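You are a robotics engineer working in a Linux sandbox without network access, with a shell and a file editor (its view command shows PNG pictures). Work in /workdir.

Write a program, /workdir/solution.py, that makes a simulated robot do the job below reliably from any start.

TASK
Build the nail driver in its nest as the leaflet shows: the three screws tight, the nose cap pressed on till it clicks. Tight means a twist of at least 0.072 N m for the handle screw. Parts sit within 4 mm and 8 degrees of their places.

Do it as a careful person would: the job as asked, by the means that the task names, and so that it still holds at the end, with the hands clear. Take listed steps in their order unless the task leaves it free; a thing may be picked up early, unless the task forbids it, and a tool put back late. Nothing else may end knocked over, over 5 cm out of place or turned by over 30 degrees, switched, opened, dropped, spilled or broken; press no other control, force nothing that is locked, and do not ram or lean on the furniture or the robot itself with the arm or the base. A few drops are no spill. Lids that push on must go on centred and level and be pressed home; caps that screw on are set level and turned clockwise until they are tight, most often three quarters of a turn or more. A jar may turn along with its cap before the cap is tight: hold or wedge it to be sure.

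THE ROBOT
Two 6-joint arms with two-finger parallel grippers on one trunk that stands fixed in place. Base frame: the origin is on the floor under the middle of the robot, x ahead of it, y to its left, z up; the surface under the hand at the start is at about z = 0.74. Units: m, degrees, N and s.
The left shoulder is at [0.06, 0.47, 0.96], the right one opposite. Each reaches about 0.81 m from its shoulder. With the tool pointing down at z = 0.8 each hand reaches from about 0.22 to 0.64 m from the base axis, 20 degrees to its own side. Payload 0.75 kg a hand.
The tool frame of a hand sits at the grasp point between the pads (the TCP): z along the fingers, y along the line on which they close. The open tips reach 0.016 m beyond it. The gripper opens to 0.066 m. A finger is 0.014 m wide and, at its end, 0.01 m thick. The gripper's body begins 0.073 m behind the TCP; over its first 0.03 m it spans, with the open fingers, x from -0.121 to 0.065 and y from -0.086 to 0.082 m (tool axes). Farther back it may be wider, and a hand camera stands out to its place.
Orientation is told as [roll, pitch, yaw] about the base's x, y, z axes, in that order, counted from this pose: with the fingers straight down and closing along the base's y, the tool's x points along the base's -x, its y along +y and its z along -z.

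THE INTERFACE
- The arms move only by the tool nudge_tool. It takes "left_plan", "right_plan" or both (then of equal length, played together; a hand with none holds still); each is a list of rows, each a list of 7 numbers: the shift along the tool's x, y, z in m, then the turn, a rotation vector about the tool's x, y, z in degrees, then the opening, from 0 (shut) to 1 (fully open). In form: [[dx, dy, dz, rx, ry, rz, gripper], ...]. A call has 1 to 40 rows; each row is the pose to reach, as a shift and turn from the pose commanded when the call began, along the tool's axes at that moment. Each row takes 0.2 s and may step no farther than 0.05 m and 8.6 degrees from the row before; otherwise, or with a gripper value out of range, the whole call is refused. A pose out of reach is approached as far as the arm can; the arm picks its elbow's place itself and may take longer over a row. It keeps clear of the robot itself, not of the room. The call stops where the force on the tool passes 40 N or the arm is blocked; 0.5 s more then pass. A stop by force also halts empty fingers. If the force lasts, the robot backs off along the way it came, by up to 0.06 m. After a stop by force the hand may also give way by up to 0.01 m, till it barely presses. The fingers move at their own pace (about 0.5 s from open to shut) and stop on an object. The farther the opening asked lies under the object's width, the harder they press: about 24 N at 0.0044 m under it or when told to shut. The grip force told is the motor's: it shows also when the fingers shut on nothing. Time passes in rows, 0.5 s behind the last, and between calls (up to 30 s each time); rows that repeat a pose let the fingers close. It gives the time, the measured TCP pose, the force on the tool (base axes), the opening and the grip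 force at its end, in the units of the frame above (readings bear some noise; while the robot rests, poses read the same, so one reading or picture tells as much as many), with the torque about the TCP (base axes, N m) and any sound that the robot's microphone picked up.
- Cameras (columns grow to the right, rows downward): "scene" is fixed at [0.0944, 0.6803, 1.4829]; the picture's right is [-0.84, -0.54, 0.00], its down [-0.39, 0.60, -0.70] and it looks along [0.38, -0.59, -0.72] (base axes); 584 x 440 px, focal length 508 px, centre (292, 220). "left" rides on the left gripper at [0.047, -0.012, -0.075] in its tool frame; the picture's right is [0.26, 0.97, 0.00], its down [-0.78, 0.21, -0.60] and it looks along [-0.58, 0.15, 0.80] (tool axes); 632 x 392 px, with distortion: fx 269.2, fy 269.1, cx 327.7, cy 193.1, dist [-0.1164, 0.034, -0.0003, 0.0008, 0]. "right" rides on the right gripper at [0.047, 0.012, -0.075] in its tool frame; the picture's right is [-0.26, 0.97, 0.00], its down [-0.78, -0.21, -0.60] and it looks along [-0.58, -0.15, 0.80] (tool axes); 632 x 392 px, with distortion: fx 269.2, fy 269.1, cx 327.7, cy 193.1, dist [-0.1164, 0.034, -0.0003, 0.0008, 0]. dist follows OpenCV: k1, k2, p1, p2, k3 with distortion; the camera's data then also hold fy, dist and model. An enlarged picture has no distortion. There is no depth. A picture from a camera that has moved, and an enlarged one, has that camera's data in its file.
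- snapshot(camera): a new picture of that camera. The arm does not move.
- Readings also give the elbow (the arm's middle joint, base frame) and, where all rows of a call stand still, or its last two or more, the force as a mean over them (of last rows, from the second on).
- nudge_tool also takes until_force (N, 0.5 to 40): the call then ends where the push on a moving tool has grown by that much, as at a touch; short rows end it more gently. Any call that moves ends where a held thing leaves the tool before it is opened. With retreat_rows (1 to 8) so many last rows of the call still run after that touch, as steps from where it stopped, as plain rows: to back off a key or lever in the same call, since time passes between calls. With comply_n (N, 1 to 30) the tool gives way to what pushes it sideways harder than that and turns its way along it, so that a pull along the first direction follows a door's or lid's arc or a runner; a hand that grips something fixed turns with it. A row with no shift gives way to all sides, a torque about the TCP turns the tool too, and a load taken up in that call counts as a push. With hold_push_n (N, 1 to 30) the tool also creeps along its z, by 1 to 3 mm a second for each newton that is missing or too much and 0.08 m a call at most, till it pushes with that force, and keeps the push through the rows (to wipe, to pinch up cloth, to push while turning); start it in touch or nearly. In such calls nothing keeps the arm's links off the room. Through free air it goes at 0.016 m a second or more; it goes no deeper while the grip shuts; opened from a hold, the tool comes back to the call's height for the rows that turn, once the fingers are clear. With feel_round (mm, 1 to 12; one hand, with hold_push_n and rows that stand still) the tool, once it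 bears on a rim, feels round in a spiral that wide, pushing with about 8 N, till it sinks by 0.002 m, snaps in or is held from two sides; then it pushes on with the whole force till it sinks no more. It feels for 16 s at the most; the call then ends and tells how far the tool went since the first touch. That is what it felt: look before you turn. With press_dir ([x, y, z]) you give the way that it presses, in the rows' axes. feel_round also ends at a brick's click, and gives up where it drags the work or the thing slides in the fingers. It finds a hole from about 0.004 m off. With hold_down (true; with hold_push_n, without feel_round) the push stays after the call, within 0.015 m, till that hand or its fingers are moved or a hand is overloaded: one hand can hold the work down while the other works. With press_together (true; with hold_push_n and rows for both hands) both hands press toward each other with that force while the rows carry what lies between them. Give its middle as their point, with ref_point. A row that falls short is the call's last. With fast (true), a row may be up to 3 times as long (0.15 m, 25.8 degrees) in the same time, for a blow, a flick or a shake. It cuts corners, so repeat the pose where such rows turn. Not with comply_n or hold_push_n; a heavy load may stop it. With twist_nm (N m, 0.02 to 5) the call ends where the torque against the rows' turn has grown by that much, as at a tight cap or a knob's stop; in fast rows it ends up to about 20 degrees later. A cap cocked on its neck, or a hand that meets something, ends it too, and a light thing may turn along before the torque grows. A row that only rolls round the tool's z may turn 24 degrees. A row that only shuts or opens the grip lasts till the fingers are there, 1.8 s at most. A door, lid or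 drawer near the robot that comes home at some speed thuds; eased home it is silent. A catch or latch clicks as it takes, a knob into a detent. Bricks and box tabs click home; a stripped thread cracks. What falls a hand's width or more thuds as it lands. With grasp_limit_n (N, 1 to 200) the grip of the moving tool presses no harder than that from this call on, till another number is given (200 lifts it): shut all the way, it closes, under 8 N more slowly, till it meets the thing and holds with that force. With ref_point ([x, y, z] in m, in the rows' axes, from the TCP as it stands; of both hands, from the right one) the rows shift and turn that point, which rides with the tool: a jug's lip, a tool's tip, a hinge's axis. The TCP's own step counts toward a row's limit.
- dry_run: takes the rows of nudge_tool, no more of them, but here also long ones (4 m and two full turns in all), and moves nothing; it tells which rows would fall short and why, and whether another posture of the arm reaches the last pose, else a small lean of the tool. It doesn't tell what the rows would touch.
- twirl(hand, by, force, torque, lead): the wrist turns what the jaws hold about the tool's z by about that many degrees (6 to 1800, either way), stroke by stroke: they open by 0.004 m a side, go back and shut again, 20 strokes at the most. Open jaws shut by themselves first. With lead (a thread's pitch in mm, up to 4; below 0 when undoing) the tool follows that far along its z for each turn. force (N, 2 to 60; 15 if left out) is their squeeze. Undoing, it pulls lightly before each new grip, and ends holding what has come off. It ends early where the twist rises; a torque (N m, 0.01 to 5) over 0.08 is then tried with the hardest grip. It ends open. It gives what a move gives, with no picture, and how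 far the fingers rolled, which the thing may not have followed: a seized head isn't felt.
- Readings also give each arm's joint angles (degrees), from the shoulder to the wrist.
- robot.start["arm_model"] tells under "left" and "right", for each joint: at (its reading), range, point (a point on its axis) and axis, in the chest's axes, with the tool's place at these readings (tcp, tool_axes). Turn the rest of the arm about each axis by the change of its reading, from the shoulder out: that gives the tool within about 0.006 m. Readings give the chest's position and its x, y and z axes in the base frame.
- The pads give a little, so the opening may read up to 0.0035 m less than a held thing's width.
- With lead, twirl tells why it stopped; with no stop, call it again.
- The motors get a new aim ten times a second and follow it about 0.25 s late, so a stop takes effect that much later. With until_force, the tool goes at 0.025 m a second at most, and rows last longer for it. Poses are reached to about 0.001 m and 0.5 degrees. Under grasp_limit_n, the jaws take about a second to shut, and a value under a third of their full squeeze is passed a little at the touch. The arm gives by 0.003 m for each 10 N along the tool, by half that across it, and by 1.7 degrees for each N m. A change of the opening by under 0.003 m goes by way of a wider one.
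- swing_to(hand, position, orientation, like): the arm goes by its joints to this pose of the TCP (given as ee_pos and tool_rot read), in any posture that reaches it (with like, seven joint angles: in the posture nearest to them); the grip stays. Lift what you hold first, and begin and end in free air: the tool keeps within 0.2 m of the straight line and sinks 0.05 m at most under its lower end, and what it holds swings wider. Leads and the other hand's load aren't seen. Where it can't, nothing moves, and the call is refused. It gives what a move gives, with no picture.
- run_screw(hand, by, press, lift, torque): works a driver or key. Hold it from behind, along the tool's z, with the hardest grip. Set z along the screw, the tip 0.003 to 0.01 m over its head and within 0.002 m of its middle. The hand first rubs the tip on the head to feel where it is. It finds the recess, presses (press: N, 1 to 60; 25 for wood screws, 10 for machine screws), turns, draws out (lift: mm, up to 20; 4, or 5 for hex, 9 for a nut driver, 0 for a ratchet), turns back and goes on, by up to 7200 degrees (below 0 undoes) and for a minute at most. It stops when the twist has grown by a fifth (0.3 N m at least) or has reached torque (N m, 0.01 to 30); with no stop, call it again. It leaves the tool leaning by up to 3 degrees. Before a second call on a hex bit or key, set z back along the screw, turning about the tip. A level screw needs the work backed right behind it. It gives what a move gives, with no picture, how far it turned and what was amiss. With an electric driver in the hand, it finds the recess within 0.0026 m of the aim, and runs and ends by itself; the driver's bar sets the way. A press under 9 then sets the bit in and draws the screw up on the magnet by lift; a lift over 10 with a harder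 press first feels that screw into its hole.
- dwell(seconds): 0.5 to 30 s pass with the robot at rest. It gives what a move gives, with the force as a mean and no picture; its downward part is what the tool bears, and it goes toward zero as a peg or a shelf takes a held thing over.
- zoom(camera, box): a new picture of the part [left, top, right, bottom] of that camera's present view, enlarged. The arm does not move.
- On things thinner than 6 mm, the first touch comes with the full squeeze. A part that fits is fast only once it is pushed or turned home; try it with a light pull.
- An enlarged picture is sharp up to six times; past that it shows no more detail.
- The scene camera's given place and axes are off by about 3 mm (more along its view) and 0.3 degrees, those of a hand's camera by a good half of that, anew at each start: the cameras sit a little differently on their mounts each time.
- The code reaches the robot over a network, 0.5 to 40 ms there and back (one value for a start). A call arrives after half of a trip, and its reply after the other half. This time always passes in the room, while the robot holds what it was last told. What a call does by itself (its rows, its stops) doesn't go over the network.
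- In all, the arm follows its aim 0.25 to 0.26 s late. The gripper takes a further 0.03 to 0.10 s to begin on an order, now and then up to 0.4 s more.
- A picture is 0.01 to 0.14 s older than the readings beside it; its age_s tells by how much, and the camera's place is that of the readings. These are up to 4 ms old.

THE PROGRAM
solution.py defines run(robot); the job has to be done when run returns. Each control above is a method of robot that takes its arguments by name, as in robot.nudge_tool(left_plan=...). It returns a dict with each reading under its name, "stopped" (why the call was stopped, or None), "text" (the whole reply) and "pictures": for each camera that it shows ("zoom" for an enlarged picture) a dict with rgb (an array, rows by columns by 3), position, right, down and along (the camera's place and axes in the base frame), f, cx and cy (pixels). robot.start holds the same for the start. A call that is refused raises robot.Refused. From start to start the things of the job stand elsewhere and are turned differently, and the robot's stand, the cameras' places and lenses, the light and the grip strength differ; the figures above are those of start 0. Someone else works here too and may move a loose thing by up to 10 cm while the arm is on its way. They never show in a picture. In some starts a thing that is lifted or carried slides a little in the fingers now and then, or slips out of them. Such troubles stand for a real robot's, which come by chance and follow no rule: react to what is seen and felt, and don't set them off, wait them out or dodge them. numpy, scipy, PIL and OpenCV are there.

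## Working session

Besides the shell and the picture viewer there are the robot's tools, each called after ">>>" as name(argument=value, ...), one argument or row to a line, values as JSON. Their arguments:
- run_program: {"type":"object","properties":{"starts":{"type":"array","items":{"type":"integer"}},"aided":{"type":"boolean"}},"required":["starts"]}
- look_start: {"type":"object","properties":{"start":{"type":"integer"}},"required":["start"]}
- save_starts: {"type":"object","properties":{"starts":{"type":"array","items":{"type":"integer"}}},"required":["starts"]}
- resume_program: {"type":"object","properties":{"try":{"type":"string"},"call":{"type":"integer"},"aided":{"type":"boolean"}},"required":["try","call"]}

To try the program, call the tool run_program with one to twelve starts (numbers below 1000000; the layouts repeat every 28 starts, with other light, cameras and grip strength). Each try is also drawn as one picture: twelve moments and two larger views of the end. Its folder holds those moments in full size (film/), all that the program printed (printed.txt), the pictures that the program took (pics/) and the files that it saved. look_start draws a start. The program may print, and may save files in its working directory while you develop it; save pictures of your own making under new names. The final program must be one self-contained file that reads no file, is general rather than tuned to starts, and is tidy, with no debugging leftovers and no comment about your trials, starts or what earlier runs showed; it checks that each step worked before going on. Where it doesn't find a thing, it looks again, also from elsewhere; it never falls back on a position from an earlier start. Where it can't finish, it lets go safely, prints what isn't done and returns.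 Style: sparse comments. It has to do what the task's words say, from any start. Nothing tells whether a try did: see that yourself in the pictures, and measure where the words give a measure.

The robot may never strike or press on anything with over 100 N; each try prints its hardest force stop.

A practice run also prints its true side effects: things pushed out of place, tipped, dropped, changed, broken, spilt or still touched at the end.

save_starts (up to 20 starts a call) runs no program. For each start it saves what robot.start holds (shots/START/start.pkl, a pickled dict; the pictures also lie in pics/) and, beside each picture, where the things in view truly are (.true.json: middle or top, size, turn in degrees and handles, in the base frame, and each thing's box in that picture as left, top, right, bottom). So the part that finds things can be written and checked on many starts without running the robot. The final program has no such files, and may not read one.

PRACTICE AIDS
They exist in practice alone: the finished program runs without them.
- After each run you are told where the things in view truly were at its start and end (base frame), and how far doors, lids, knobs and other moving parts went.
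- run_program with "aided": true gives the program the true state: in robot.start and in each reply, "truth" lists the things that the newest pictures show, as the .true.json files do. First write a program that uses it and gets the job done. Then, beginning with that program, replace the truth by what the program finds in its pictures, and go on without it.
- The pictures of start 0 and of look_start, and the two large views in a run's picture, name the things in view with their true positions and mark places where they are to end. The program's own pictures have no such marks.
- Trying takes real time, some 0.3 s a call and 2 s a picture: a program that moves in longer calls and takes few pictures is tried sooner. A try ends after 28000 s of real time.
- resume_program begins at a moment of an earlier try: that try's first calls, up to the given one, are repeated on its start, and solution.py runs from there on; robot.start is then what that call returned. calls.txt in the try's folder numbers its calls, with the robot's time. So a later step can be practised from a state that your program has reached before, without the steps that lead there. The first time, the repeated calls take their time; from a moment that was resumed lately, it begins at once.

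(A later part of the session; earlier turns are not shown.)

```bash
cd /workdir; cat src/c_view.py src/g_survey.py
```

```text
# ---------------------------------------------------------------- pictures

def agreement(fall, looks):
    """How well the falls of log RGB (points, colours, rows, columns) across edge points agree with their looks."""
    shown = np.einsum('ncvu,nc->nvu', fall, np.float32(looks[:, :3]))
    shown, plain = shown / (abs(shown) + 0.08), looks[:, 3] > 0
    contrast = np.sqrt(np.einsum('ncvu,ncvu->nvu', fall[plain], fall[plain]))
    shown[plain] += contrast / (contrast + 0.16) * (1 - np.maximum(shown[plain], 0))
    return shown


class View:
    """An undistorted picture, the camera's believed pose and what is known to block its sight."""

    def __init__(self, picture, pose, blockers=()):
        self.rgb = np.ascontiguousarray(picture['rgb'])
        self.soft = cv2.GaussianBlur(self.rgb.astype(np.float32), (0, 0), 0.7) + 10
        self.f, self.centre = picture['f'], np.array([picture['cx'], picture['cy']]) - 0.5
        self.size = np.array(self.rgb.shape[1::-1])
        self.pose = pose
        self.blockers = []
        for shape, T in blockers:
            uv = self.project(apply(T, shape.corners))
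            self.blockers.append((shape, inv(T) @ pose, uv.min(axis=0) - 5, uv.max(axis=0) + 5))

    def pixels(self, P):
        """Pixels of points given in the camera's frame."""
        return self.centre + self.f * P[..., :2] / np.maximum(P[..., 2:], 1e-3)

    def project(self, P):
        return self.pixels(apply(inv(self.pose), P))

    def sample(self, pixels):
        pixels = np.float32(pixels)
        return cv2.remap(self.soft, pixels[..., 0], pixels[..., 1], cv2.INTER_LINEAR, borderMode=cv2.BORDER_REPLICATE)

    def free(self, P, subject=None):
        """Which points of the camera's frame are in the picture and not hidden by anything but the subject."""
        uv = self.pixels(P)
        ok = (P[:, 2] > 0.02) & (uv > 2).all(axis=1) & (uv < self.size - 3).all(axis=1)
        for shape, back, low, high in self.blockers:
            behind = ok & (uv > low).all(axis=1) & (uv < high).all(axis=1)
            if shape is not subject and behind.any():
                nearer = P[behind] - 5 * MM * unit(P[behind])
                ok[behind] = ~shape.hides(back[:3, 3], apply(back, nearer), 0.7 * MM)
        return ok

    def edges(self, shape, T, gap=5):
        """Edge points of the shape at T (camera's frame), their pixels, outward normals and looks."""
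        step, rows = gap * np.clip(apply(T, shape.corners)[:, 2].mean(), 0.07, 3) / self.f, []
        for member, M in shape.members:
            line = member.edges(T @ M, step)
            line = line[self.free(apply(T @ M, line[:, :3]), member)]
            rows.append(np.c_[apply(M, line[:, :3]), line[:, 3:6] @ M[:3, :3].T, line[:, 6:]])
        rows = np.vstack(rows)
        uv = self.pixels(apply(T, rows[:, :3]))
        along = unit(self.pixels(apply(T, rows[:, :3] + 1e-4 * rows[:, 3:6])) - uv)
        return rows[:, :3], uv, np.c_[-along[:, 1], along[:, 0]], rows[:, 6:]

    def strength(self, uv, normals, looks, offsets):
        """How well an edge shows at each offset along each normal."""
        at = uv[:, None] + offsets[..., None] * normals[:, None]
        inner, outer = self.sample(at - normals[:, None]), self.sample(at + normals[:, None])
        fall, light = np.log(inner / outer), (inner + outer).sum(axis=2)
        shown, plain = np.einsum('nkc,nc->nk', fall, looks[:, :3]), looks[:, 3:]
        shown = np.where((shown.max(axis=1, keepdims=True) < 0.09) & (plain > 0), plain * norm(fall, axis=2), shown)
        return shown * light / light.mean(axis=1, keepdims=True)

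    def fit(self, shape, pose, cov, reach=8, start=None):
        """Fits the shape's edges, with `pose` and `cov` as the prior.

        Gives the pose, its covariance and the share of the edges that were found.
        """
        prior, weight = inv(self.pose) @ pose, inv(cov)
        T = prior if start is None else inv(self.pose) @ start
        for wide in np.geomspace(reach, 2.5, 6):
            P, uv, normals, looks = self.edges(shape, T)
            if len(P) < 8:
                return pose, cov, 0.0
            offsets = np.arange(-np.ceil(wide) - 1, np.ceil(wide) + 1.1, 0.5)
            s = self.strength(uv, normals, looks, offsets)
            before, peak, after = s[:, :-2], s[:, 1:-1], s[:, 2:]
            merit = np.sqrt(np.maximum(peak, 0)) * (peak >= before) * (peak > after)
            pick = np.arange(len(P)), np.argmax(merit * np.exp(-(offsets[1:-1] / wide) ** 2), axis=1)
            bend = np.maximum(2 * peak[pick] - before[pick] - after[pick], 1e-6)
            found = offsets[1:-1][pick[1]] + np.clip(0.25 * (after[pick] - before[pick]) / bend, -.5, .5)
            trust = np.clip((merit[pick] ** 2 - 0.02) / 0.08, 0, 1)
            goal = uv + found[:, None] * normals
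            for _ in range(4):
                seen = apply(T, P)
                miss = np.sum((goal - self.pixels(seen)) * normals, axis=1)
                slope = np.c_[normals, -np.sum(normals * seen[:, :2], axis=1) / seen[:, 2]] * self.f / seen[:, 2:]
                slope = slope @ T[:3, :3]
                J = np.c_[slope, np.cross(P, slope)]
                w = trust / (1 + (miss / (0.3 * wide)) ** 2) ** 2 / max(2.0, len(P) / 60)
                info = weight + J.T @ (w[:, None] * J)
                T = T @ twist(np.linalg.solve(info, J.T @ (w * miss) - weight @ untwist(inv(prior) @ T)))
        return self.pose @ T, inv(info), float(np.mean(trust * (abs(miss) < 1.3)))

    def search(self, shape, poses, reach):
        """Slides each pose across the picture by up to `reach` pixels; gives the best one and where it slid to."""
        blur = max(1.0, reach / 14)
        n = int(reach / blur)
        corners = np.clip(self.project(np.vstack([apply(T, shape.corners) for T in poses])), 0, self.size)
        near = 1 - 0.1 * np.sum((np.mgrid[-n:n + 1, -n:n + 1] / max(n, 1)) ** 2, axis=0)
        low = np.int32(np.clip(corners.min(axis=0) - reach - 4, 0, self.size - 8 * blur))
        high = np.int32(np.clip(corners.max(axis=0) + reach + 4, low + 8 * blur, self.size))
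        crop = self.soft[low[1]:high[1], low[0]:high[0]]
        small = cv2.GaussianBlur(np.log(cv2.resize(crop, None, fx=1 / blur, fy=1 / blur, interpolation=cv2.INTER_AREA)), (0, 0), 0.8)
        slopes = np.array([cv2.split(cv2.Sobel(small, -1, *d, ksize=1, scale=-0.5)) for d in ((1, 0), (0, 1))])
        slopes = np.pad(slopes, [(0, 0)] * 2 + [(n + 1, n + 2)] * 2)
        windows = np.lib.stride_tricks.sliding_window_view(slopes, (2 * n + 1,) * 2, (2, 3))
        results, gap = [], max(2.5 * blur, np.ptp(corners, axis=0).max() / 50)
        for pose in poses:
            T = inv(self.pose) @ pose
            P, uv, normals, looks = self.edges(shape, T, gap)
            u, v = (np.int32((uv - low + 0.5) / blur) + 1).T
            fall = np.einsum('dcnvu,nd->ncvu', windows[:, :, v, u], np.float32(normals))
            score = agreement(fall, looks).sum(axis=0) * near
            v, u = np.unravel_index(np.argmax(score), score.shape)
            T[:2, 3] += np.array([u - n, v - n]) * blur * (apply(T, P)[:, 2].mean() if len(P) else 0) / self.f
            results.append((score.max() / (len(uv) + 10), pose, self.pose @ T))
        return max(results, key=lambda r: r[0])[1:]

    def sees(self, shape, pose):
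        """The share of the shape's edges that are in sight."""
        T = inv(self.pose) @ pose
        if not self.free(apply(T, shape.corners), shape).any():
            return 0.0
        rows = shape.edges(T, np.ptp(shape.corners) / 20)
        return self.free(apply(T, rows[:, :3]), shape).sum() / max(len(rows), 1)

    def track(self, shape, poses, cov, reach):
        """Finds the shape within `reach` mm of one of these poses."""
        T = inv(self.pose) @ poses[0]
        depths = apply(T, self.edges(shape, T, 12)[0])[:, 2]
        pixels = reach * MM * self.f / max(depths.mean() if len(depths) else 0.2, 0.05)
        found = [(guise, *self.search(guise, poses, pixels)) for guise in shape.guises]
        return max((self.fit(guise, pose, cov, max(5, pixels / 8), start) for guise, pose, start in found), key=lambda fit: fit[2])

    def covered(self, solids):
        """The pixels that (solid, pose before the camera) pairs cover."""
        mask = np.zeros(self.rgb.shape[:2], np.float32)
        for solid, T in solids:
            seen = apply(T, solid.corners)
            if seen[:, 2].max() > 0.02:
                seen[:, 2] = np.maximum(seen[:, 2], 0.01)
                cv2.fillConvexPoly(mask, cv2.convexHull(np.int32(self.pixels(seen))), 1)
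        return mask

    def clear(self):
        """The pixels that show nothing known, bare surfaces aside."""
        known = [(solid, inv(back)) for shape, back, _, _ in self.blockers for solid in shape.solids[shape.surfaces:]]
        return 1 - cv2.dilate(self.covered(known), np.ones((7, 7)))

# ---------------------------------------------------------------- finding things

CELL = 0.002
GRID = np.moveaxis(np.mgrid[0.16:0.86:CELL, -0.58:0.52:CELL], 0, -1)


def placed(shape, xy, z, attitude=np.eye(4)):
    """The pose that stands a shape, in this attitude, on level z with its middle over xy."""
    low = apply(attitude, shape.corners)[:, 2].min()
    return frame(p=np.r_[xy - apply(attitude, shape.middle)[:2], z - low]) @ attitude


def joined(*members):
    """One shape from (shape, pose) pairs."""
    return Shape([Solid(apply(T, s.corners) / MM, s.look)
                  for shape, T in members for s in shape.solids])


class Survey:
    """Pictures taken from high up, laid over one another."""

    def __init__(self, bench, shots):
        self.bench = bench
        self.views = [bench.recall(shot) for shot in shots]
        self.masks = [view.clear() for view in self.views]

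    def mosaic(self, z, images):
        """The mean of one image for each view, as they lie on the level z."""
        total, count = 0, 0.5
        for view, mask, image in zip(self.views, self.masks, images):
            back = inv(view.pose)
            plane = np.c_[back[:3, 1] * CELL, back[:3, 0] * CELL, apply(back, [*GRID[0, 0], z])]
            H = np.vstack([view.f * plane[:2] + np.outer(view.centre, plane[2]), plane[2]])
            laid = cv2.warpPerspective(cv2.blur(np.dstack([image * mask, mask]), (2, 2)), H, GRID.shape[1::-1],
                                       flags=cv2.WARP_INVERSE_MAP + cv2.INTER_LINEAR)
            laid *= (GRID @ back[2, :2] + back[2, 2] * z + back[2, 3] > 0)[..., None]
            total, count = total + laid[..., 0], count + laid[..., 1]
        return total / count

    def tinted(self, look, enough):
        """For each view, how much more than the table it shows a colour."""
        images = []
        for view, mask in zip(self.views, self.masks):
            tint = np.log(view.soft) @ np.float32(look[:3])
            uv = np.int32(view.project(level(GRID[60:-70:4, ::4].reshape(-1, 2), TABLE)))
            u, v = uv[((uv >= 0) & (uv < view.size)).all(axis=1)].T
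            table = (mask * (1 - self.plate(view)))[v, u] > 0
            tint -= np.median(tint[v, u][table]) if table.sum() > 10 else np.inf
            images.append(np.float32(np.clip(tint / enough, -0.3, 1)))
        return images

    def plate(self, view):
        nest = self.bench.nest.pose
        return view.covered([] if nest is None else [(NEST.solids[0], inv(view.pose) @ nest)])

    def specks(self):
        """For each view, where something small is greyer than the wood round it, or unlike the nest's plate."""
        images, band = [], np.ones((11, 11))
        for view, grey in zip(self.views, self.tinted(GREY, 0.35)):
            wide = 2 * int(0.011 * view.f / (view.pose[2, 3] - TABLE)) + 1
            odd = np.log(view.soft / (cv2.medianBlur(view.rgb, wide) + np.float32(10)))
            on_wood = np.minimum(odd @ np.float32(GREY[:3]) / 0.35, grey) * (1 - cv2.dilate(self.plate(view), band))
            images.append(np.clip(on_wood + 2 * norm(odd, axis=2) * cv2.erode(self.plate(view), band) - 0.15, 0, 1))
        return images

    def spots(self, images, heights, size, count):
        """The places where a patch about `size` mm wide, at these heights over the table, stands out most."""
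        mosaic, sigma = np.mean([self.mosaic(TABLE + h * MM, images) for h in heights], axis=0), size * MM / CELL / 3
        n = 2 * int(size) + 9
        mosaic -= np.maximum(*[cv2.morphologyEx(mosaic, cv2.MORPH_OPEN, np.ones(line)) for line in ((1, n), (n, 1))])
        merit = cv2.GaussianBlur(mosaic, (0, 0), sigma) - 0.9 * cv2.GaussianBlur(mosaic, (0, 0), 2.5 * sigma)
        peaks = (merit > 0.01) & (merit == cv2.dilate(merit, np.ones((2 * int(sigma) + 5,) * 2))) & self.bench.on_table(GRID)
        order = np.argsort(-merit[peaks])[:count]
        self.merits = merit[peaks][order]
        return GRID[peaks][order]

    def best_views(self, shape, pose, count):
        """The views that show most of the shape, the nearer ones first."""
        seen = np.array([v.sees(shape, pose) for v in self.views])
        far = np.array([norm(v.pose[:3, 3] - apply(pose, shape.middle)) for v in self.views])
        return [k for k in np.argsort(far - seen)[:count] if seen[k] > 0.3]

    def examine(self, shape, poses, reach, doubt=(1, 0.2)):
        """Tries the poses in the views that show them best; gives how well the shape shows, and where."""
        views, best = [self.views[k] for k in self.best_views(shape, poses[0], 4)], (0, None)
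        for lead in views[:2]:
            pixels = reach * MM * lead.f / norm(lead.pose[:3, 3] - apply(poses[0], shape.middle))
            pose, start = lead.search(shape, poses, pixels)
            seen = lead.fit(shape, pose, loose(shape, pose, reach, 8), max(5, pixels / 8), start)[0]
            pose, shares, places = rested(shape, pose, seen), [], []
            for view in views:
                cov = loose(shape, pose, 2, 2) + unsure(view, pose, *doubt)
                seen, _, share = view.track(shape, [pose], cov, 4 * doubt[0])
                shares.append(share * min(1, 2 * view.sees(shape, pose)))
                places.append(untwist(inv(pose) @ seen))
            score = sum(sorted(shares)[-3:]) / max(2.5, len(shares[:3]))
            if score > best[0]:
                best = score, rested(shape, pose, pose @ twist(np.average(places, 0, np.array(shares) ** 4 + 1e-9)))
            if score > 0.8:
                break
        return best

    def best(self, shape, groups, reach, **options):
        """How well the shape shows at best among these groups of poses, and where."""
        found = 0, None
        for poses in groups:
            found = max(found, self.examine(shape, poses, reach, **options), key=lambda f: f[0])
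            if found[0] > 0.8:
                break
        return found

    def pose_of(self, shape, groups, reach, enough=0.6, **options):
        score, pose = self.best(shape, groups, reach, **options)
        log('pose_of', '%.2f' % score)
        return pose if score > enough else None

    def scan(self, part, point, reach):
        """The poses within `reach` mm of a point in which a part's outline shows best in all views together."""
        terrain, found = self.bench.terrain(part), []
        steps = np.arange(-reach, reach + 1, 1.25) * MM
        shifts = np.dstack([*np.meshgrid(steps, steps), np.zeros((len(steps),) * 2)])
        floors = terrain.at(terrain.exact, point + shifts)
        levels, counts = np.unique(floors.round(4), return_counts=True)
        slopes = []
        for view, mask in zip(self.views, self.masks):
            blur = 0.45 * MM * view.f / norm(view.pose[:3, 3] - point)
            smooth = cv2.GaussianBlur(np.log(view.soft), (0, 0), blur)
            slopes.append([cv2.Sobel(smooth, -1, *d, ksize=1, scale=-blur) * mask[..., None] for d in ((1, 0), (0, 1))])
        for ground, (attitude, angles) in itertools.product(levels[counts > 0.12 * floors.size], part.rests):
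            tried = []
            for pose in turned(part.shape, placed(part.shape, point[:2], ground, attitude), angles):
                score, points = 0, 30
                for view, slope in zip(self.views, slopes):
                    P, _, normals, looks = view.edges(part.shape, inv(view.pose) @ pose, 9)
                    if len(P):
                        uv = np.float32(view.project(apply(pose, P)[:, None] + shifts.reshape(-1, 3)))
                        fall = sum(cv2.remap(s, uv, None, cv2.INTER_LINEAR) * n[:, None, None] for s, n in zip(slope, normals.T))
                        fall = np.moveaxis(fall.reshape(-1, *shifts.shape), -1, 1)
                        score, points = score + cv2.dilate(agreement(fall, looks).sum(axis=0), np.ones((2, 2))), points + len(P)
                score = score / points * (abs(cv2.erode(floors, np.ones((5, 5))) - ground) < MM)
                tried.append((score.max(), frame(p=shifts.reshape(-1, 3)[score.argmax()]) @ pose))
            found += sorted(tried, key=lambda f: -f[0])[:3]
        found.sort(key=lambda f: -f[0])
        self.merits = [f[0] for f in found]
        return [pose for merit, pose in found if merit > 0.6 * found[0][0]]

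    def table_edge(self):
        floor = np.median(self.mosaic(TABLE, self.tinted(GREY, 0.4)), axis=1) > 0.4
        return GRID[np.argmin(floor), 0, 0]

    def find_nest(self):
        spots = self.spots(self.tinted(GREY, 0.5), [6], 170, 5)
        poses = (placed(NEST, xy, TABLE + 0.005, turn(Z, -90)) for xy in spots)
        pose = self.pose_of(NEST, (turned(NEST, T, range(-12, 13, 6)) for T in poses), 80, 0.7, doubt=(10, 3))
        return None if pose is None else flat(*pose[:2, 3], TABLE + PLATE, heading(pose))

    def find_leaflet(self):
        white = (self.mosaic(TABLE, self.tinted(GREY, 0.5)) > 0.5) & (GRID[..., 0] > self.bench.nest.middle[0] + 0.1)
        _, labels, stats, _ = cv2.connectedComponentsWithStats(cv2.morphologyEx(np.uint8(white), cv2.MORPH_OPEN, np.ones((3, 3))))
        groups = []
        for label in 1 + np.argsort(-stats[1:, cv2.CC_STAT_AREA])[:2]:
            points = GRID[labels == label]
            y = np.mean(np.percentile(points[:, 1], (3, 97)))
            x = points[abs(points[:, 1] - y) < 0.03, 0].min(initial=1)
            groups.append([flat(x, y, TABLE, a * DEG) for a in range(-24, 25, 3)])
        return self.pose_of(LEAFLET, groups, 90, 0.5)

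    def find_driver(self):
        """The electric screwdriver, as it stands in its block."""
        shape = joined((self.bench.driver.shape, np.eye(4)), (RACK, np.eye(4)))
        spots = self.spots(self.tinted(GREEN, 0.6), [130, 170, 210], 42, 3)
        return self.pose_of(shape, ([flat(*xy, TABLE + 0.006, a * DEG) for a in range(0, 360, 8)] for xy in spots), 25, 0.5)

    def find_board(self):
        """The board, by the parts that still lie in their cradles."""
        parts = [p for p in self.bench.parts if p.cradle is not None and p.cradled]
        shape = joined((Shape(BOARD.solids[:1]), np.eye(4)), *[(p.shape, p.cradle) for p in parts])
        anchor = max(parts, key=lambda p: p.name == 'ram')
        spots = self.spots(self.tinted(anchor.look, 0.6), [17], 20, 8)
        back = frame(p=-anchor.cradle[:3, 3] * (1, 1, 0))
        return self.pose_of(shape, ([flat(*xy, TABLE, a * DEG) @ back for a in range(0, 360, 8)] for xy in spots), 20, 0.45)

    def find_stand(self):
        spots = self.spots(self.tinted(WOOD, 0.4), [21], 60, 6)
        return self.pose_of(STAND, (turned(STAND, placed(STAND, xy, TABLE), range(0, 360, 8)) for xy in spots), 60, 0.6)

    def candidates(self, part, count):
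        """Where a loose part may be, in any way that it can rest: groups of poses, the likeliest first."""
        terrain, groups = self.bench.terrain(part), []
        images = self.specks() if part.look in (METAL, CHROME) else self.tinted(part.look, 0.6)
        for attitude, angles in part.rests:
            *sides, height = np.ptp(apply(attitude, part.shape.corners), axis=0) / MM
            heights = [0.45 * height, 0.7 * height, height] if height > 25 else [0.7 * height]
            for xy, merit in zip(self.spots(images, heights, 0.8 * np.sqrt(np.prod(sides)), count), self.merits):
                ground = terrain.at(terrain.exact, xy)
                ground = ground if ground < TABLE + 0.009 else TABLE
                groups.append((merit, turned(part.shape, placed(part.shape, xy, ground, attitude), angles)))
        groups.sort(key=lambda g: -g[0])
        self.merits = [g[0] for g in groups]
        return [poses for _, poses in groups]

    def find_part(self, part):
        return self.pose_of(part.shape, self.candidates(part, 5), 8 + 0.25 * np.ptp(part.shape.corners) / MM, 0.6)
```

```bash
cd /workdir; cat src/h_search.py src/j_hands.py
```

```text
SURE = 0.6


class Searcher(Bench):
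    """Looks round the table."""

    def shoot(self, arm, point, distance, choice=400, points=None, margin=20):
        """Goes to look at a point and takes a shot; None if the arm cannot get a view of it."""
        pose = self.vantage(arm, np.asarray(point), distance, choice)
        if pose is None:
            return None
        self.travel(arm, pose, SPAN)
        return self.shot(arm, points, margin)

    def nearer(self, point):
        return min(self.arms, key=lambda a: norm(a.shoulder - point) - 0.04 * (a is self.active))

    def overview(self, jog=0.0):
        spots = [(x + jog, y + jog, TABLE) for k, y in enumerate(np.arange(0.36, -0.5, -0.16))
                 for x in (0.32, 0.48, 0.64)[::(-1) ** k]] + [(0.52, -0.45 + jog, 0.85), (0.45, -0.3 + jog, 0.85)]
        shots = [self.shoot(self.left if y > -0.03 else self.right, (x, y, z), 0.39) for x, y, z in spots]
        return [shot for shot in shots if shot]

    def first_look(self):
        """Calibrates the cameras and the arms, and finds everything."""
        for arm in self.arms:
            arm.settle()
        self.park(self.right)
        driver = self.driver
        for jog in (0, 0.05, -0.05):
            self.shots += self.overview(jog)
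            for arm in self.arms:
                self.find_fingers(arm, self.shots)
            survey = Survey(self, self.shots)
            if self.nest.pose is None:
                self.edge = survey.table_edge()
                self.nest.pose = survey.find_nest()
            if self.nest.pose is None:
                continue
            for k in survey.best_views(NEST, self.nest.pose, 12):
                self.sight_nest(self.shots[k])
            survey = Survey(self, self.shots)
            self.leaflet.pose, driver.pose = survey.find_leaflet(), survey.find_driver()
            if self.leaflet.pose is not None and driver.pose is not None:
                break
        if self.nest.pose is None or driver.pose is None:
            raise Failed('the nest or the screwdriver was not found')
        if self.leaflet.pose is None:
            self.leaflet.pose = flat(self.nest.middle[0] + 0.25, self.nest.middle[1], TABLE, 0)
        self.rack.pose, self.floor = driver.pose, TABLE + 0.09
        for arm in (self.right, self.left):
            self.tune(arm)
        self.take_stock(self.shots)
        self.floor = TABLE + 0.04

    def tune(self, arm):
        """Finishes an arm's calibration with near views of the nest."""
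        for distance in np.linspace(0.28, 0.19, 6):
            shot = self.shoot(arm, self.nest.middle, distance, 12, apply(self.nest.pose, NEST.corners), 15)
            if shot:
                self.shots.append(shot)
                self.sight_nest(shot)

    def take_stock(self, shots):
        """Finds all that is missing in these shots."""
        if self.driver.pose is None and not self.held(self.driver):
            self.driver.pose = Survey(self, shots).find_driver()
            self.rack.pose = self.rack.pose if self.driver.pose is None else self.driver.pose
        if self.board.pose is None and any(p.cradled for p in self.parts):
            self.board.pose = Survey(self, shots).find_board()
        for part in self.missing():
            if part.cradled:
                part.pose = None if self.board.pose is None else self.board.pose @ part.cradle
            elif part in self.halves:
                part.pose = Survey(self, shots).find_part(part)
        if self.stand.pose is None:
            self.stand.pose = Survey(self, shots).find_stand()
        small = [p for p in self.missing() if not p.cradled and p not in (*self.halves, self.driver)]
        for name in dict.fromkeys(p.name for p in small):
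            alike, tried, doubtful = [p for p in small if p.name == name], [], [(0.5, None)]
            centre = alike[0].shape.middle
            for poses in Survey(self, shots).candidates(alike[0], 7)[:10]:
                middle = apply(poses[0], centre)
                if alike and all(norm(point - middle) > 0.02 for point in tried):
                    score, pose = self.inspect(alike[0], middle)
                    tried.append(middle if score < 0.5 else apply(pose, centre))
                    if score > SURE:
                        alike.pop(0).pose = pose
                    elif name != 'screw':
                        doubtful.append((score, pose))
            if alike:
                alike[0].pose = max(doubtful, key=lambda found: found[0])[1]

    def held(self, part):
        return any(arm.held is part for arm in self.arms)

    def missing(self):
        return [p for p in self.parts if p.pose is None and not p.fitted and not self.held(p)]

    def inspect(self, part, point):
        """Looks closely for a small part round a point; gives how well it shows, and where."""
        arm, size, terrain = self.nearer(point), np.ptp(part.shape.corners) / MM, self.terrain(part)
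        shots = [self.shoot(arm, point, 0.2, choice, point[None], 30 + size / 2) for choice in (200, 8, 8)]
        survey = Survey(self, [shot for shot in shots if shot])
        poses = survey.scan(part, point, 14 + size / 6) if survey.views else []
        others = [p.middle for p in self.parts if p is not part and p.pose is not None and p.name == part.name]
        others = np.vstack([apply(self.nest.pose, level(PINS + BOLTS, 0) * MM), *others])[:, :2]
        poses = [T for T in poses if norm(apply(T, part.shape.middle)[:2] - others, axis=1).min() > 7 * MM
                 and np.mean(terrain.at(terrain.exact, apply(T, part.points)) > apply(T, part.points)[:, 2] + 2 * MM) < 0.03]
        found = survey.best(part.shape, [[T] for T in poses], 3)
        if part.cradle is not None and self.board.pose is not None and survey.views:
            cradle = self.board.pose @ part.cradle
            if norm((apply(cradle, part.shape.middle) - point)[:2]) < 0.02 + size / 3 * MM:
                score, pose = survey.examine(part.shape, [cradle], 8)
                found = max(found, (score + 0.12, pose), key=lambda fit: fit[0])
        for v in survey.views if found[1] is not None else (): show(v, part, found[1], found[0])
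        log('inspect', part.name, point / MM, len(poses), '%.2f' % found[0], found[1] is not None and (apply(found[1], part.shape.middle) / MM, found[1][2, :3].round(1)))
        return found

    def find(self, part, trail):
        """Looks for a part round the places where it last was, then all over the table."""
        log('FIND', part.name, (trail / MM).ravel())
        part.cradled, part.sought = part.cradled and not part.sought, True
        if not part.cradled and part not in (*self.halves, self.driver):
            part.pose = None
            score, pose = self.inspect(part, np.r_[trail[0, :2], TABLE + 0.015])
            if score > SURE:
                part.pose = pose
                return
        near = trail.mean(axis=0)
        for jog in (None, 0.04, -0.04):
            for thing in [self.board] + [p for p in self.parts if p.cradled] if part.cradled else [part]:
                thing.pose = None
            if jog is None:
                spots = [(near[0] + x, near[1] + y, TABLE) for x, y in ((0, 0), (.07, 0), (0, .08), (-.07, 0), (0, -.08))]
                shots = [shot for shot in (self.shoot(self.nearer(near), spot, 0.34) for spot in spots) if shot]
            else:
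                shots = self.overview(jog)
            if shots:
                self.take_stock(shots)
            if part.pose is not None:
                return
        raise Failed('the %s was not found' % part.name)

# ---------------------------------------------------------------- moving parts

TIPS = frame(p=TIP * MM)


class Handler(Searcher):
    """Picks parts up and sets them in place, by sight."""

    def drift(self, view, anchors):
        """The correction of the hand's pose that the things in view ask for, and the camera's covariance after it."""
        camera, cov = view.pose, spread(2.5, 0.6)
        for things, reach in ((anchors, 9), (anchors[1:], 1))[:len(anchors)]:
            first = things[0]
            group, T = Group([(t.shape, inv(first.pose) @ t.pose) for t in things]), inv(camera) @ first.pose
            prior = carried(T, cov) + loose(group, first.pose, 0.3, 0.15)
            seen, seen_cov, share = view.track(group, [view.pose @ T], prior, reach)
            show(view, Thing(first.name, group), seen, share)
            if share > 0.45:
                T = inv(view.pose) @ seen
                camera, cov = first.pose @ inv(T), carried(inv(T), seen_cov)
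        return camera @ inv(view.pose), cov

    def watch(self, arm, part, pose, anchors, margin):
        """A view of a part, with the drift of that camera's hand and its covariance."""
        points, lead = apply(pose, part.shape.corners), apply(pose, part.lead)
        if part is self.driver:
            drift = self.drift(self.view(arm, lead[None], 45), anchors) if anchors else (np.eye(4), spread(2.5, 0.6))
            return self.view(arm, points[points[:, 2] > lead[2] + 0.08], 15), *drift
        if part is self.cap and anchors:
            points, margin = np.vstack([points, apply(self.halves[0].pose, np.array([125, 0, HALF]) * MM)]), 20
        elif arm is self.watcher:
            points = points[norm(points - lead, axis=1) < 0.1]
        view = self.view(arm, points, margin)
        return view, *self.drift(view, anchors)

    def locate(self, arm, anchors=(), doubt=1.0):
        """Updates how the part lies in the fingers; gives the correction of the hand's pose."""
        part, hand = arm.held, arm.pose
        own, drift, own_cov = self.watch(arm, part, hand @ arm.hold, anchors, 30)
        if self.watcher:
            side, side_drift, side_cov = self.watch(self.watcher, part, hand @ arm.hold, anchors, 35)
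            there = inv(side_drift) @ drift
        fits = []
        for pivot, doubt, cost in ((0, doubt, 0), (0, 2, 0.07), *[(a, 1, 0.12) for a in part.sway * np.array([-3, 3, -6, 6])]):
            pose, *poses = [hand @ TIPS @ turn(Y, pivot + a * doubt * part.sway) @ inv(TIPS) @ arm.hold for a in (0, -1, 1, -2, 2)]
            cov = carried(inv(TIPS) @ arm.hold, spread(np.array([2, 0.5, 2]) * doubt, np.array([1.5, part.sway, 1.5]) * doubt))
            seen, seen_cov, share = own.track(part.shape, [pose, *poses], cov, 3 * doubt)
            shares = [share]
            if share > 0.45:
                pose, cov = seen, 2 * seen_cov
            true = drift @ pose
            if self.watcher:
                both = cov + carried(inv(own.pose) @ pose, own_cov)
                total = both + carried(inv(side.pose) @ there @ pose, side_cov)
                seen, _, share = side.track(part.shape, [there @ pose], total, 1 + 3 * doubt)
                shares.append(share)
                if share > 0.45:
                    pull = np.linalg.solve(total, untwist(inv(there @ pose) @ seen))
                    pose, true = pose @ twist(cov @ pull), true @ twist(both @ pull)
            fits.append((np.mean(shares) - cost, pose, true, shares))
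            if min(shares) - cost > 0.58:
                break
        _, pose, true, shares = max(fits, key=lambda fit: fit[0])
        show(own, part, pose, shares[0])
        if self.watcher: show(side, part, inv(side_drift) @ true, shares[1])
        DEV['held'] = np.array(shares), untwist(inv(hand @ TIPS) @ pose @ inv(arm.hold) @ TIPS) / U6
        arm.hold = inv(hand) @ pose
        return true @ inv(pose)

    def sight(self, arm, part):
        """Takes a close look at a part that is about to be picked; None if it is not there."""
        view = self.view(arm, apply(part.pose, part.shape.corners), 45 if part.cradled else 25)
        if part.cradled:
            drift = self.drift(view, [self.board])[0]
            poses, reach = [inv(drift) @ part.pose], 3
            cov = spread([1, 0.7, 0.5], [0.1, 0.5, 0.7])
        else:
            poses, reach = turned(part.shape, part.pose, (0, -5, 5)), 8
            cov = loose(part.shape, part.pose, 4, 4) + unsure(view, part.pose, 0.7, 0.2)
        seen, _, share = view.track(part.shape, poses, cov, reach)
        show(view, part, seen, share)
        log('sight', part.name, '%.2f' % share, untwist(inv(part.pose) @ seen) / U6)
        return seen if share > 0.4 else None

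    def pick(self, part, move, lift=25):
        """Takes hold of a part and lifts it; gives the pose in which it lay."""
        arm, grasp, stance = move.arm, move.grasp, move.pick
        terrain, way, opening = self.terrain(), way_out(stance.tool), grasp.width + 2 * stance.gap
        height = next((h for h in range(35, 200, 5) if terrain.flight_lift(arm, raised(stance.tool, h, way), opening) < 0), 200)
        self.travel(arm, raised(stance.tool, height, way), opening)
        seen = self.sight(arm, part)
        if seen is None:
            raise Lost(part)
        pose = rested(part.shape, part.pose, seen)
        tool = raised(pose @ stance.spin @ grasp.pose, stance.lift)
        arm.go(raised(tool, 16, way), 1.2)
        if np.ptp(apply(pose, part.shape.corners)[:, 2]) < 0.012 or (part is self.ram and not lift):
            arm.go(raised(tool, 3.5, way), 0.8)
            if part.cradled or not lift:
                arm.grip(grasp.width + 4.5)
            arm.feel(raised(tool, np.clip(terrain.finger_lift(tool, opening) - 3, -8, -4.5)), 0.003)
        else:
            arm.go(tool, 1.2, 0.005)
        miss = arm.miss(tool)
        arm.grip(0)
        log('pick miss', miss, 'width %.1f' % arm.width)
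        if part.cradled and arm.width > grasp.width + 2:
            arm.grip(arm.width + 4)
            arm.go(raised(arm.pose, 2.5), 1.2)
            arm.grip(0)
            log('pick again', arm.miss(tool), 'width %.1f' % arm.width)
        if not grasp.width - 5 < arm.width < grasp.width + 2:
            arm.grip(max(opening, arm.width + 4))
            arm.go(raised(tool, height, way))
            raise Lost(part)
        hold = inv(arm.pose) @ pose @ stance.spin
        hold = shift(y=-(hold @ grasp.pose)[1, 3] / MM) @ hold
        arm.take(part, hold)
        part.pose, part.cradled = None, False
        if lift:
            arm.go(raised(arm.pose, lift))
        if lift and part.name != 'screw':
            self.locate(arm)
            log('lifted', *DEV['held'])
        return pose

    def align(self, arm, target, anchors, back, within=0.9):
        """Brings the held part to a pose by sight; gives the way from true poses to the hand's own there."""
        terrain = self.terrain()
        for _ in range(5):
            tool = back @ target @ inv(arm.hold)
            if not arm.reaches(tool, -2, 0.004) or terrain.body_lift(arm, tool, terrain.near) > 8:
                raise Blocked('the %s lies too askew in the fingers' % arm.held.name)
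            arm.go(tool, within)
            back = inv(self.locate(arm, anchors, 0.5))
            miss = arm.miss(back @ target @ inv(arm.hold))
            log('align', miss @ self.nest.pose[:3, :3], *DEV['held'])
            if norm(miss * (1, 1, 0.4)) < within:
                break
        return back

    def release(self, arm, pose, gap=3):
        part, way = arm.held, way_out(arm.pose)
        arm.let_go(gap)
        part.pose = pose
        if self.watcher: show(self.view(self.watcher, apply(pose, part.shape.corners), 35), part, pose, arm.width)
        arm.go(raised(arm.pose, 35, way), step=0.007)

    def short(self, arm, pose, way):
        """How many mm each corner of the held part has still to go, against a way, to get to a pose."""
        corners = arm.held.shape.corners
        return (apply(arm.pose @ arm.hold, corners) - apply(pose, corners)) @ way / MM

    def advance(self, arm, target, anchors, back, way, last):
        """Moves the held part on to a pose, easing it in if it catches; gives whether it is there, and the new `back`."""
        part = arm.held
        seating = last and part in self.halves
        for force in (3, 5, 7, 0):
            arm.feel(back @ target @ inv(arm.hold))
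            back = inv(self.locate(arm, anchors, 0.7))
            tool, short = back @ target @ inv(arm.hold), self.short(arm, back @ target, way)
            aside = norm(np.cross(arm.miss(tool), way))
            log('step', force, arm.miss(tool) @ self.nest.pose[:3, :3], 'high %.1f %.1f' % (short.min(), short.max()), *DEV['held'], off(part))
            if not force or (short.max() < (1.3 if seating else 2.7) and aside < 2.3):
                break
            if short.max() > part.slack:
                if not (last and part.axis is None and arm.rub(raised(tool, short.mean()))):
                    break
            elif seating:
                arm.push(raised(tool, -3), -force * Z, 0.6)
        return short.max() < part.slack and aside < 3.2, back

    def insert(self, arm, route, anchors, way):
        """Takes the held part along a route, and starts over where it stays caught."""
        part, back = arm.held, inv(self.locate(arm, anchors))
        log('over', self.watcher and self.watcher.name, *DEV['held'])
        for _ in range(6):
            back = self.align(arm, route[0], anchors, back, 1.6 if 'ram' in part.name else 0.9)
            for target in route[1:]:
                there, back = self.advance(arm, target, anchors, back, way, target is route[-1])
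                if not there:
                    arm.go(raised(arm.pose, -self.short(arm, back @ route[0], way).min(), way))
                    break
            else:
                return
        raise Blocked('the %s catches on its way in' % part.name)

    def set_down(self, part, move, pose):
        """Stands the held part on a level place."""
        arm, pose = move.arm, pose @ move.places[0].spin
        self.travel(arm, raised(pose, 20) @ inv(arm.hold))
        if part.name != 'screw':
            self.locate(arm)
            log('set down', *DEV['held'])
        arm.go(raised(pose, 5) @ inv(arm.hold), 1.0)
        arm.feel(raised(pose, -1.5) @ inv(arm.hold), 0.002)
        log('set down', arm.miss(pose @ inv(arm.hold)))
        self.release(arm, rested(part.shape, pose, arm.pose @ arm.hold))

    def check(self, views, part):
        """Where a part that was let go lies, in its place or on top of it; None if it is not seen."""
        middle, home, fits = frame(p=part.shape.middle), self.base(part).pose @ part.home, []
        drifts = [self.drift(view, self.anchors(part)) for view in views]
        places = [np.clip(self.offset(part, part.pose)[0], *part.room), *range(round(part.room[0] / 8) * 8, int(part.room[1]) + 4, 8)]
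        guesses = [(home @ shift(x), spread([3, 1, 1], 2), 0) for x in places] + [(part.pose, spread(2, 4), 0.07)]
        for up, tilt in [(8, 0 * X)] + [(6, a * s) for a in np.eye(3) for s in (-14, 14)]:
            guesses.append((raised(home @ shift(places[0]) @ middle @ turn(tilt, 1) @ inv(middle), up), spread(2, 5), 0.1))
        for k, (pose, cov, cost) in enumerate(guesses):
            cov, shares = carried(inv(middle), cov), []
            for view, (drift, camera_cov) in zip(views, drifts):
                prior = cov + carried(inv(view.pose) @ inv(drift) @ pose, camera_cov)
                seen, seen_cov, share = view.track(part.shape, [inv(drift) @ pose], prior, 5 if not any(s > 0.45 for s in shares) else 3)
                shares.append(share)
                if share > 0.45:
                    pose, cov = drift @ seen, 2 * seen_cov
            fits.append((np.mean(shares) - cost, pose, shares, k))
            if min(shares) > 0.65 and not cost and part is not self.cap:
                break
        _, pose, shares, k = max(fits, key=lambda fit: fit[0])
        for v, d, s in zip(views, drifts, shares): show(v, part, inv(d[0]) @ pose, s)
        log('check', part.name, k, np.array(shares), np.array([f[0] for f in fits]), self.offset(part, pose), off(part))
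        return pose if max(shares) > 0.5 else None

    def base(self, part):
        return self.nest if part is self.halves[0] else self.halves[0]

    def anchors(self, part):
        """The things by which the cameras take their bearings at a part's place."""
        return self.parts[:2] if part is self.cap else list(dict.fromkeys([self.nest, self.base(part)]))

    def offset(self, part, pose):
        """How far, in mm along the axes of the work, a part at this pose is from its place."""
        return (apply(inv(self.base(part).pose) @ pose, part.shape.middle) - apply(part.home, part.shape.middle)) / MM

    def astray(self, part, pose):
        """Whether a part that is seen at a pose is out of its place."""
        axes = np.eye(3) if part.axis is None else [part.axis]
        x, y, z = self.offset(part, pose)
        tilt = max(angle(pose[:3, :3] @ axis, self.nest.pose[:3, :3] @ axis) for axis in axes)
        tilt = min(tilt, 180 - tilt) if len(part.plays) > len(part.spins) else tilt
        high, askew = (2, 3) if part in self.halves else (3.3, 9)
        return not part.room[0] < x < part.room[1] or abs(y) > 3.5 or z > high or tilt > askew

    def glance(self, arm, part):
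        """A view of a part that lies in its place or near it."""
        if part.name == 'screw':
            return self.view(arm, (self.halves[0].pose @ part.home)[None, :3, 3], 40)
        return self.view(arm, apply(part.pose, part.shape.corners), 60 if part is self.cap else 35)

    def rise(self, view, screw):
        """How many mm a screw's head stands over its seat; None if it is not seen over its hole."""
        half, fits = self.halves[0], []
        seat = half.pose @ screw.home
        view.blockers = [blocker for blocker in view.blockers if blocker[0] is not screw.shape]
        drift, camera_cov = self.drift(view, [self.nest, half])
        for height in np.arange(0, 11, 2.5):
            pose = inv(drift) @ raised(seat, height)
            cov = spread([0.5, 0.5, 1.5], 1) + carried(inv(view.pose) @ pose, camera_cov)
            seen, _, share = view.track(HEAD, [pose], cov, 1.5)
            fits.append((share, (inv(seat) @ drift @ seen)[:3, 3] / MM, seen))
        share, place, seen = max(fits, key=lambda fit: fit[0])
        show(view, Thing('head', HEAD), seen, share)
        log('rise', '%.2f' % share, place, off(screw))
        return place[2] if share > 0.5 and norm(place[:2]) < 2 else None
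```

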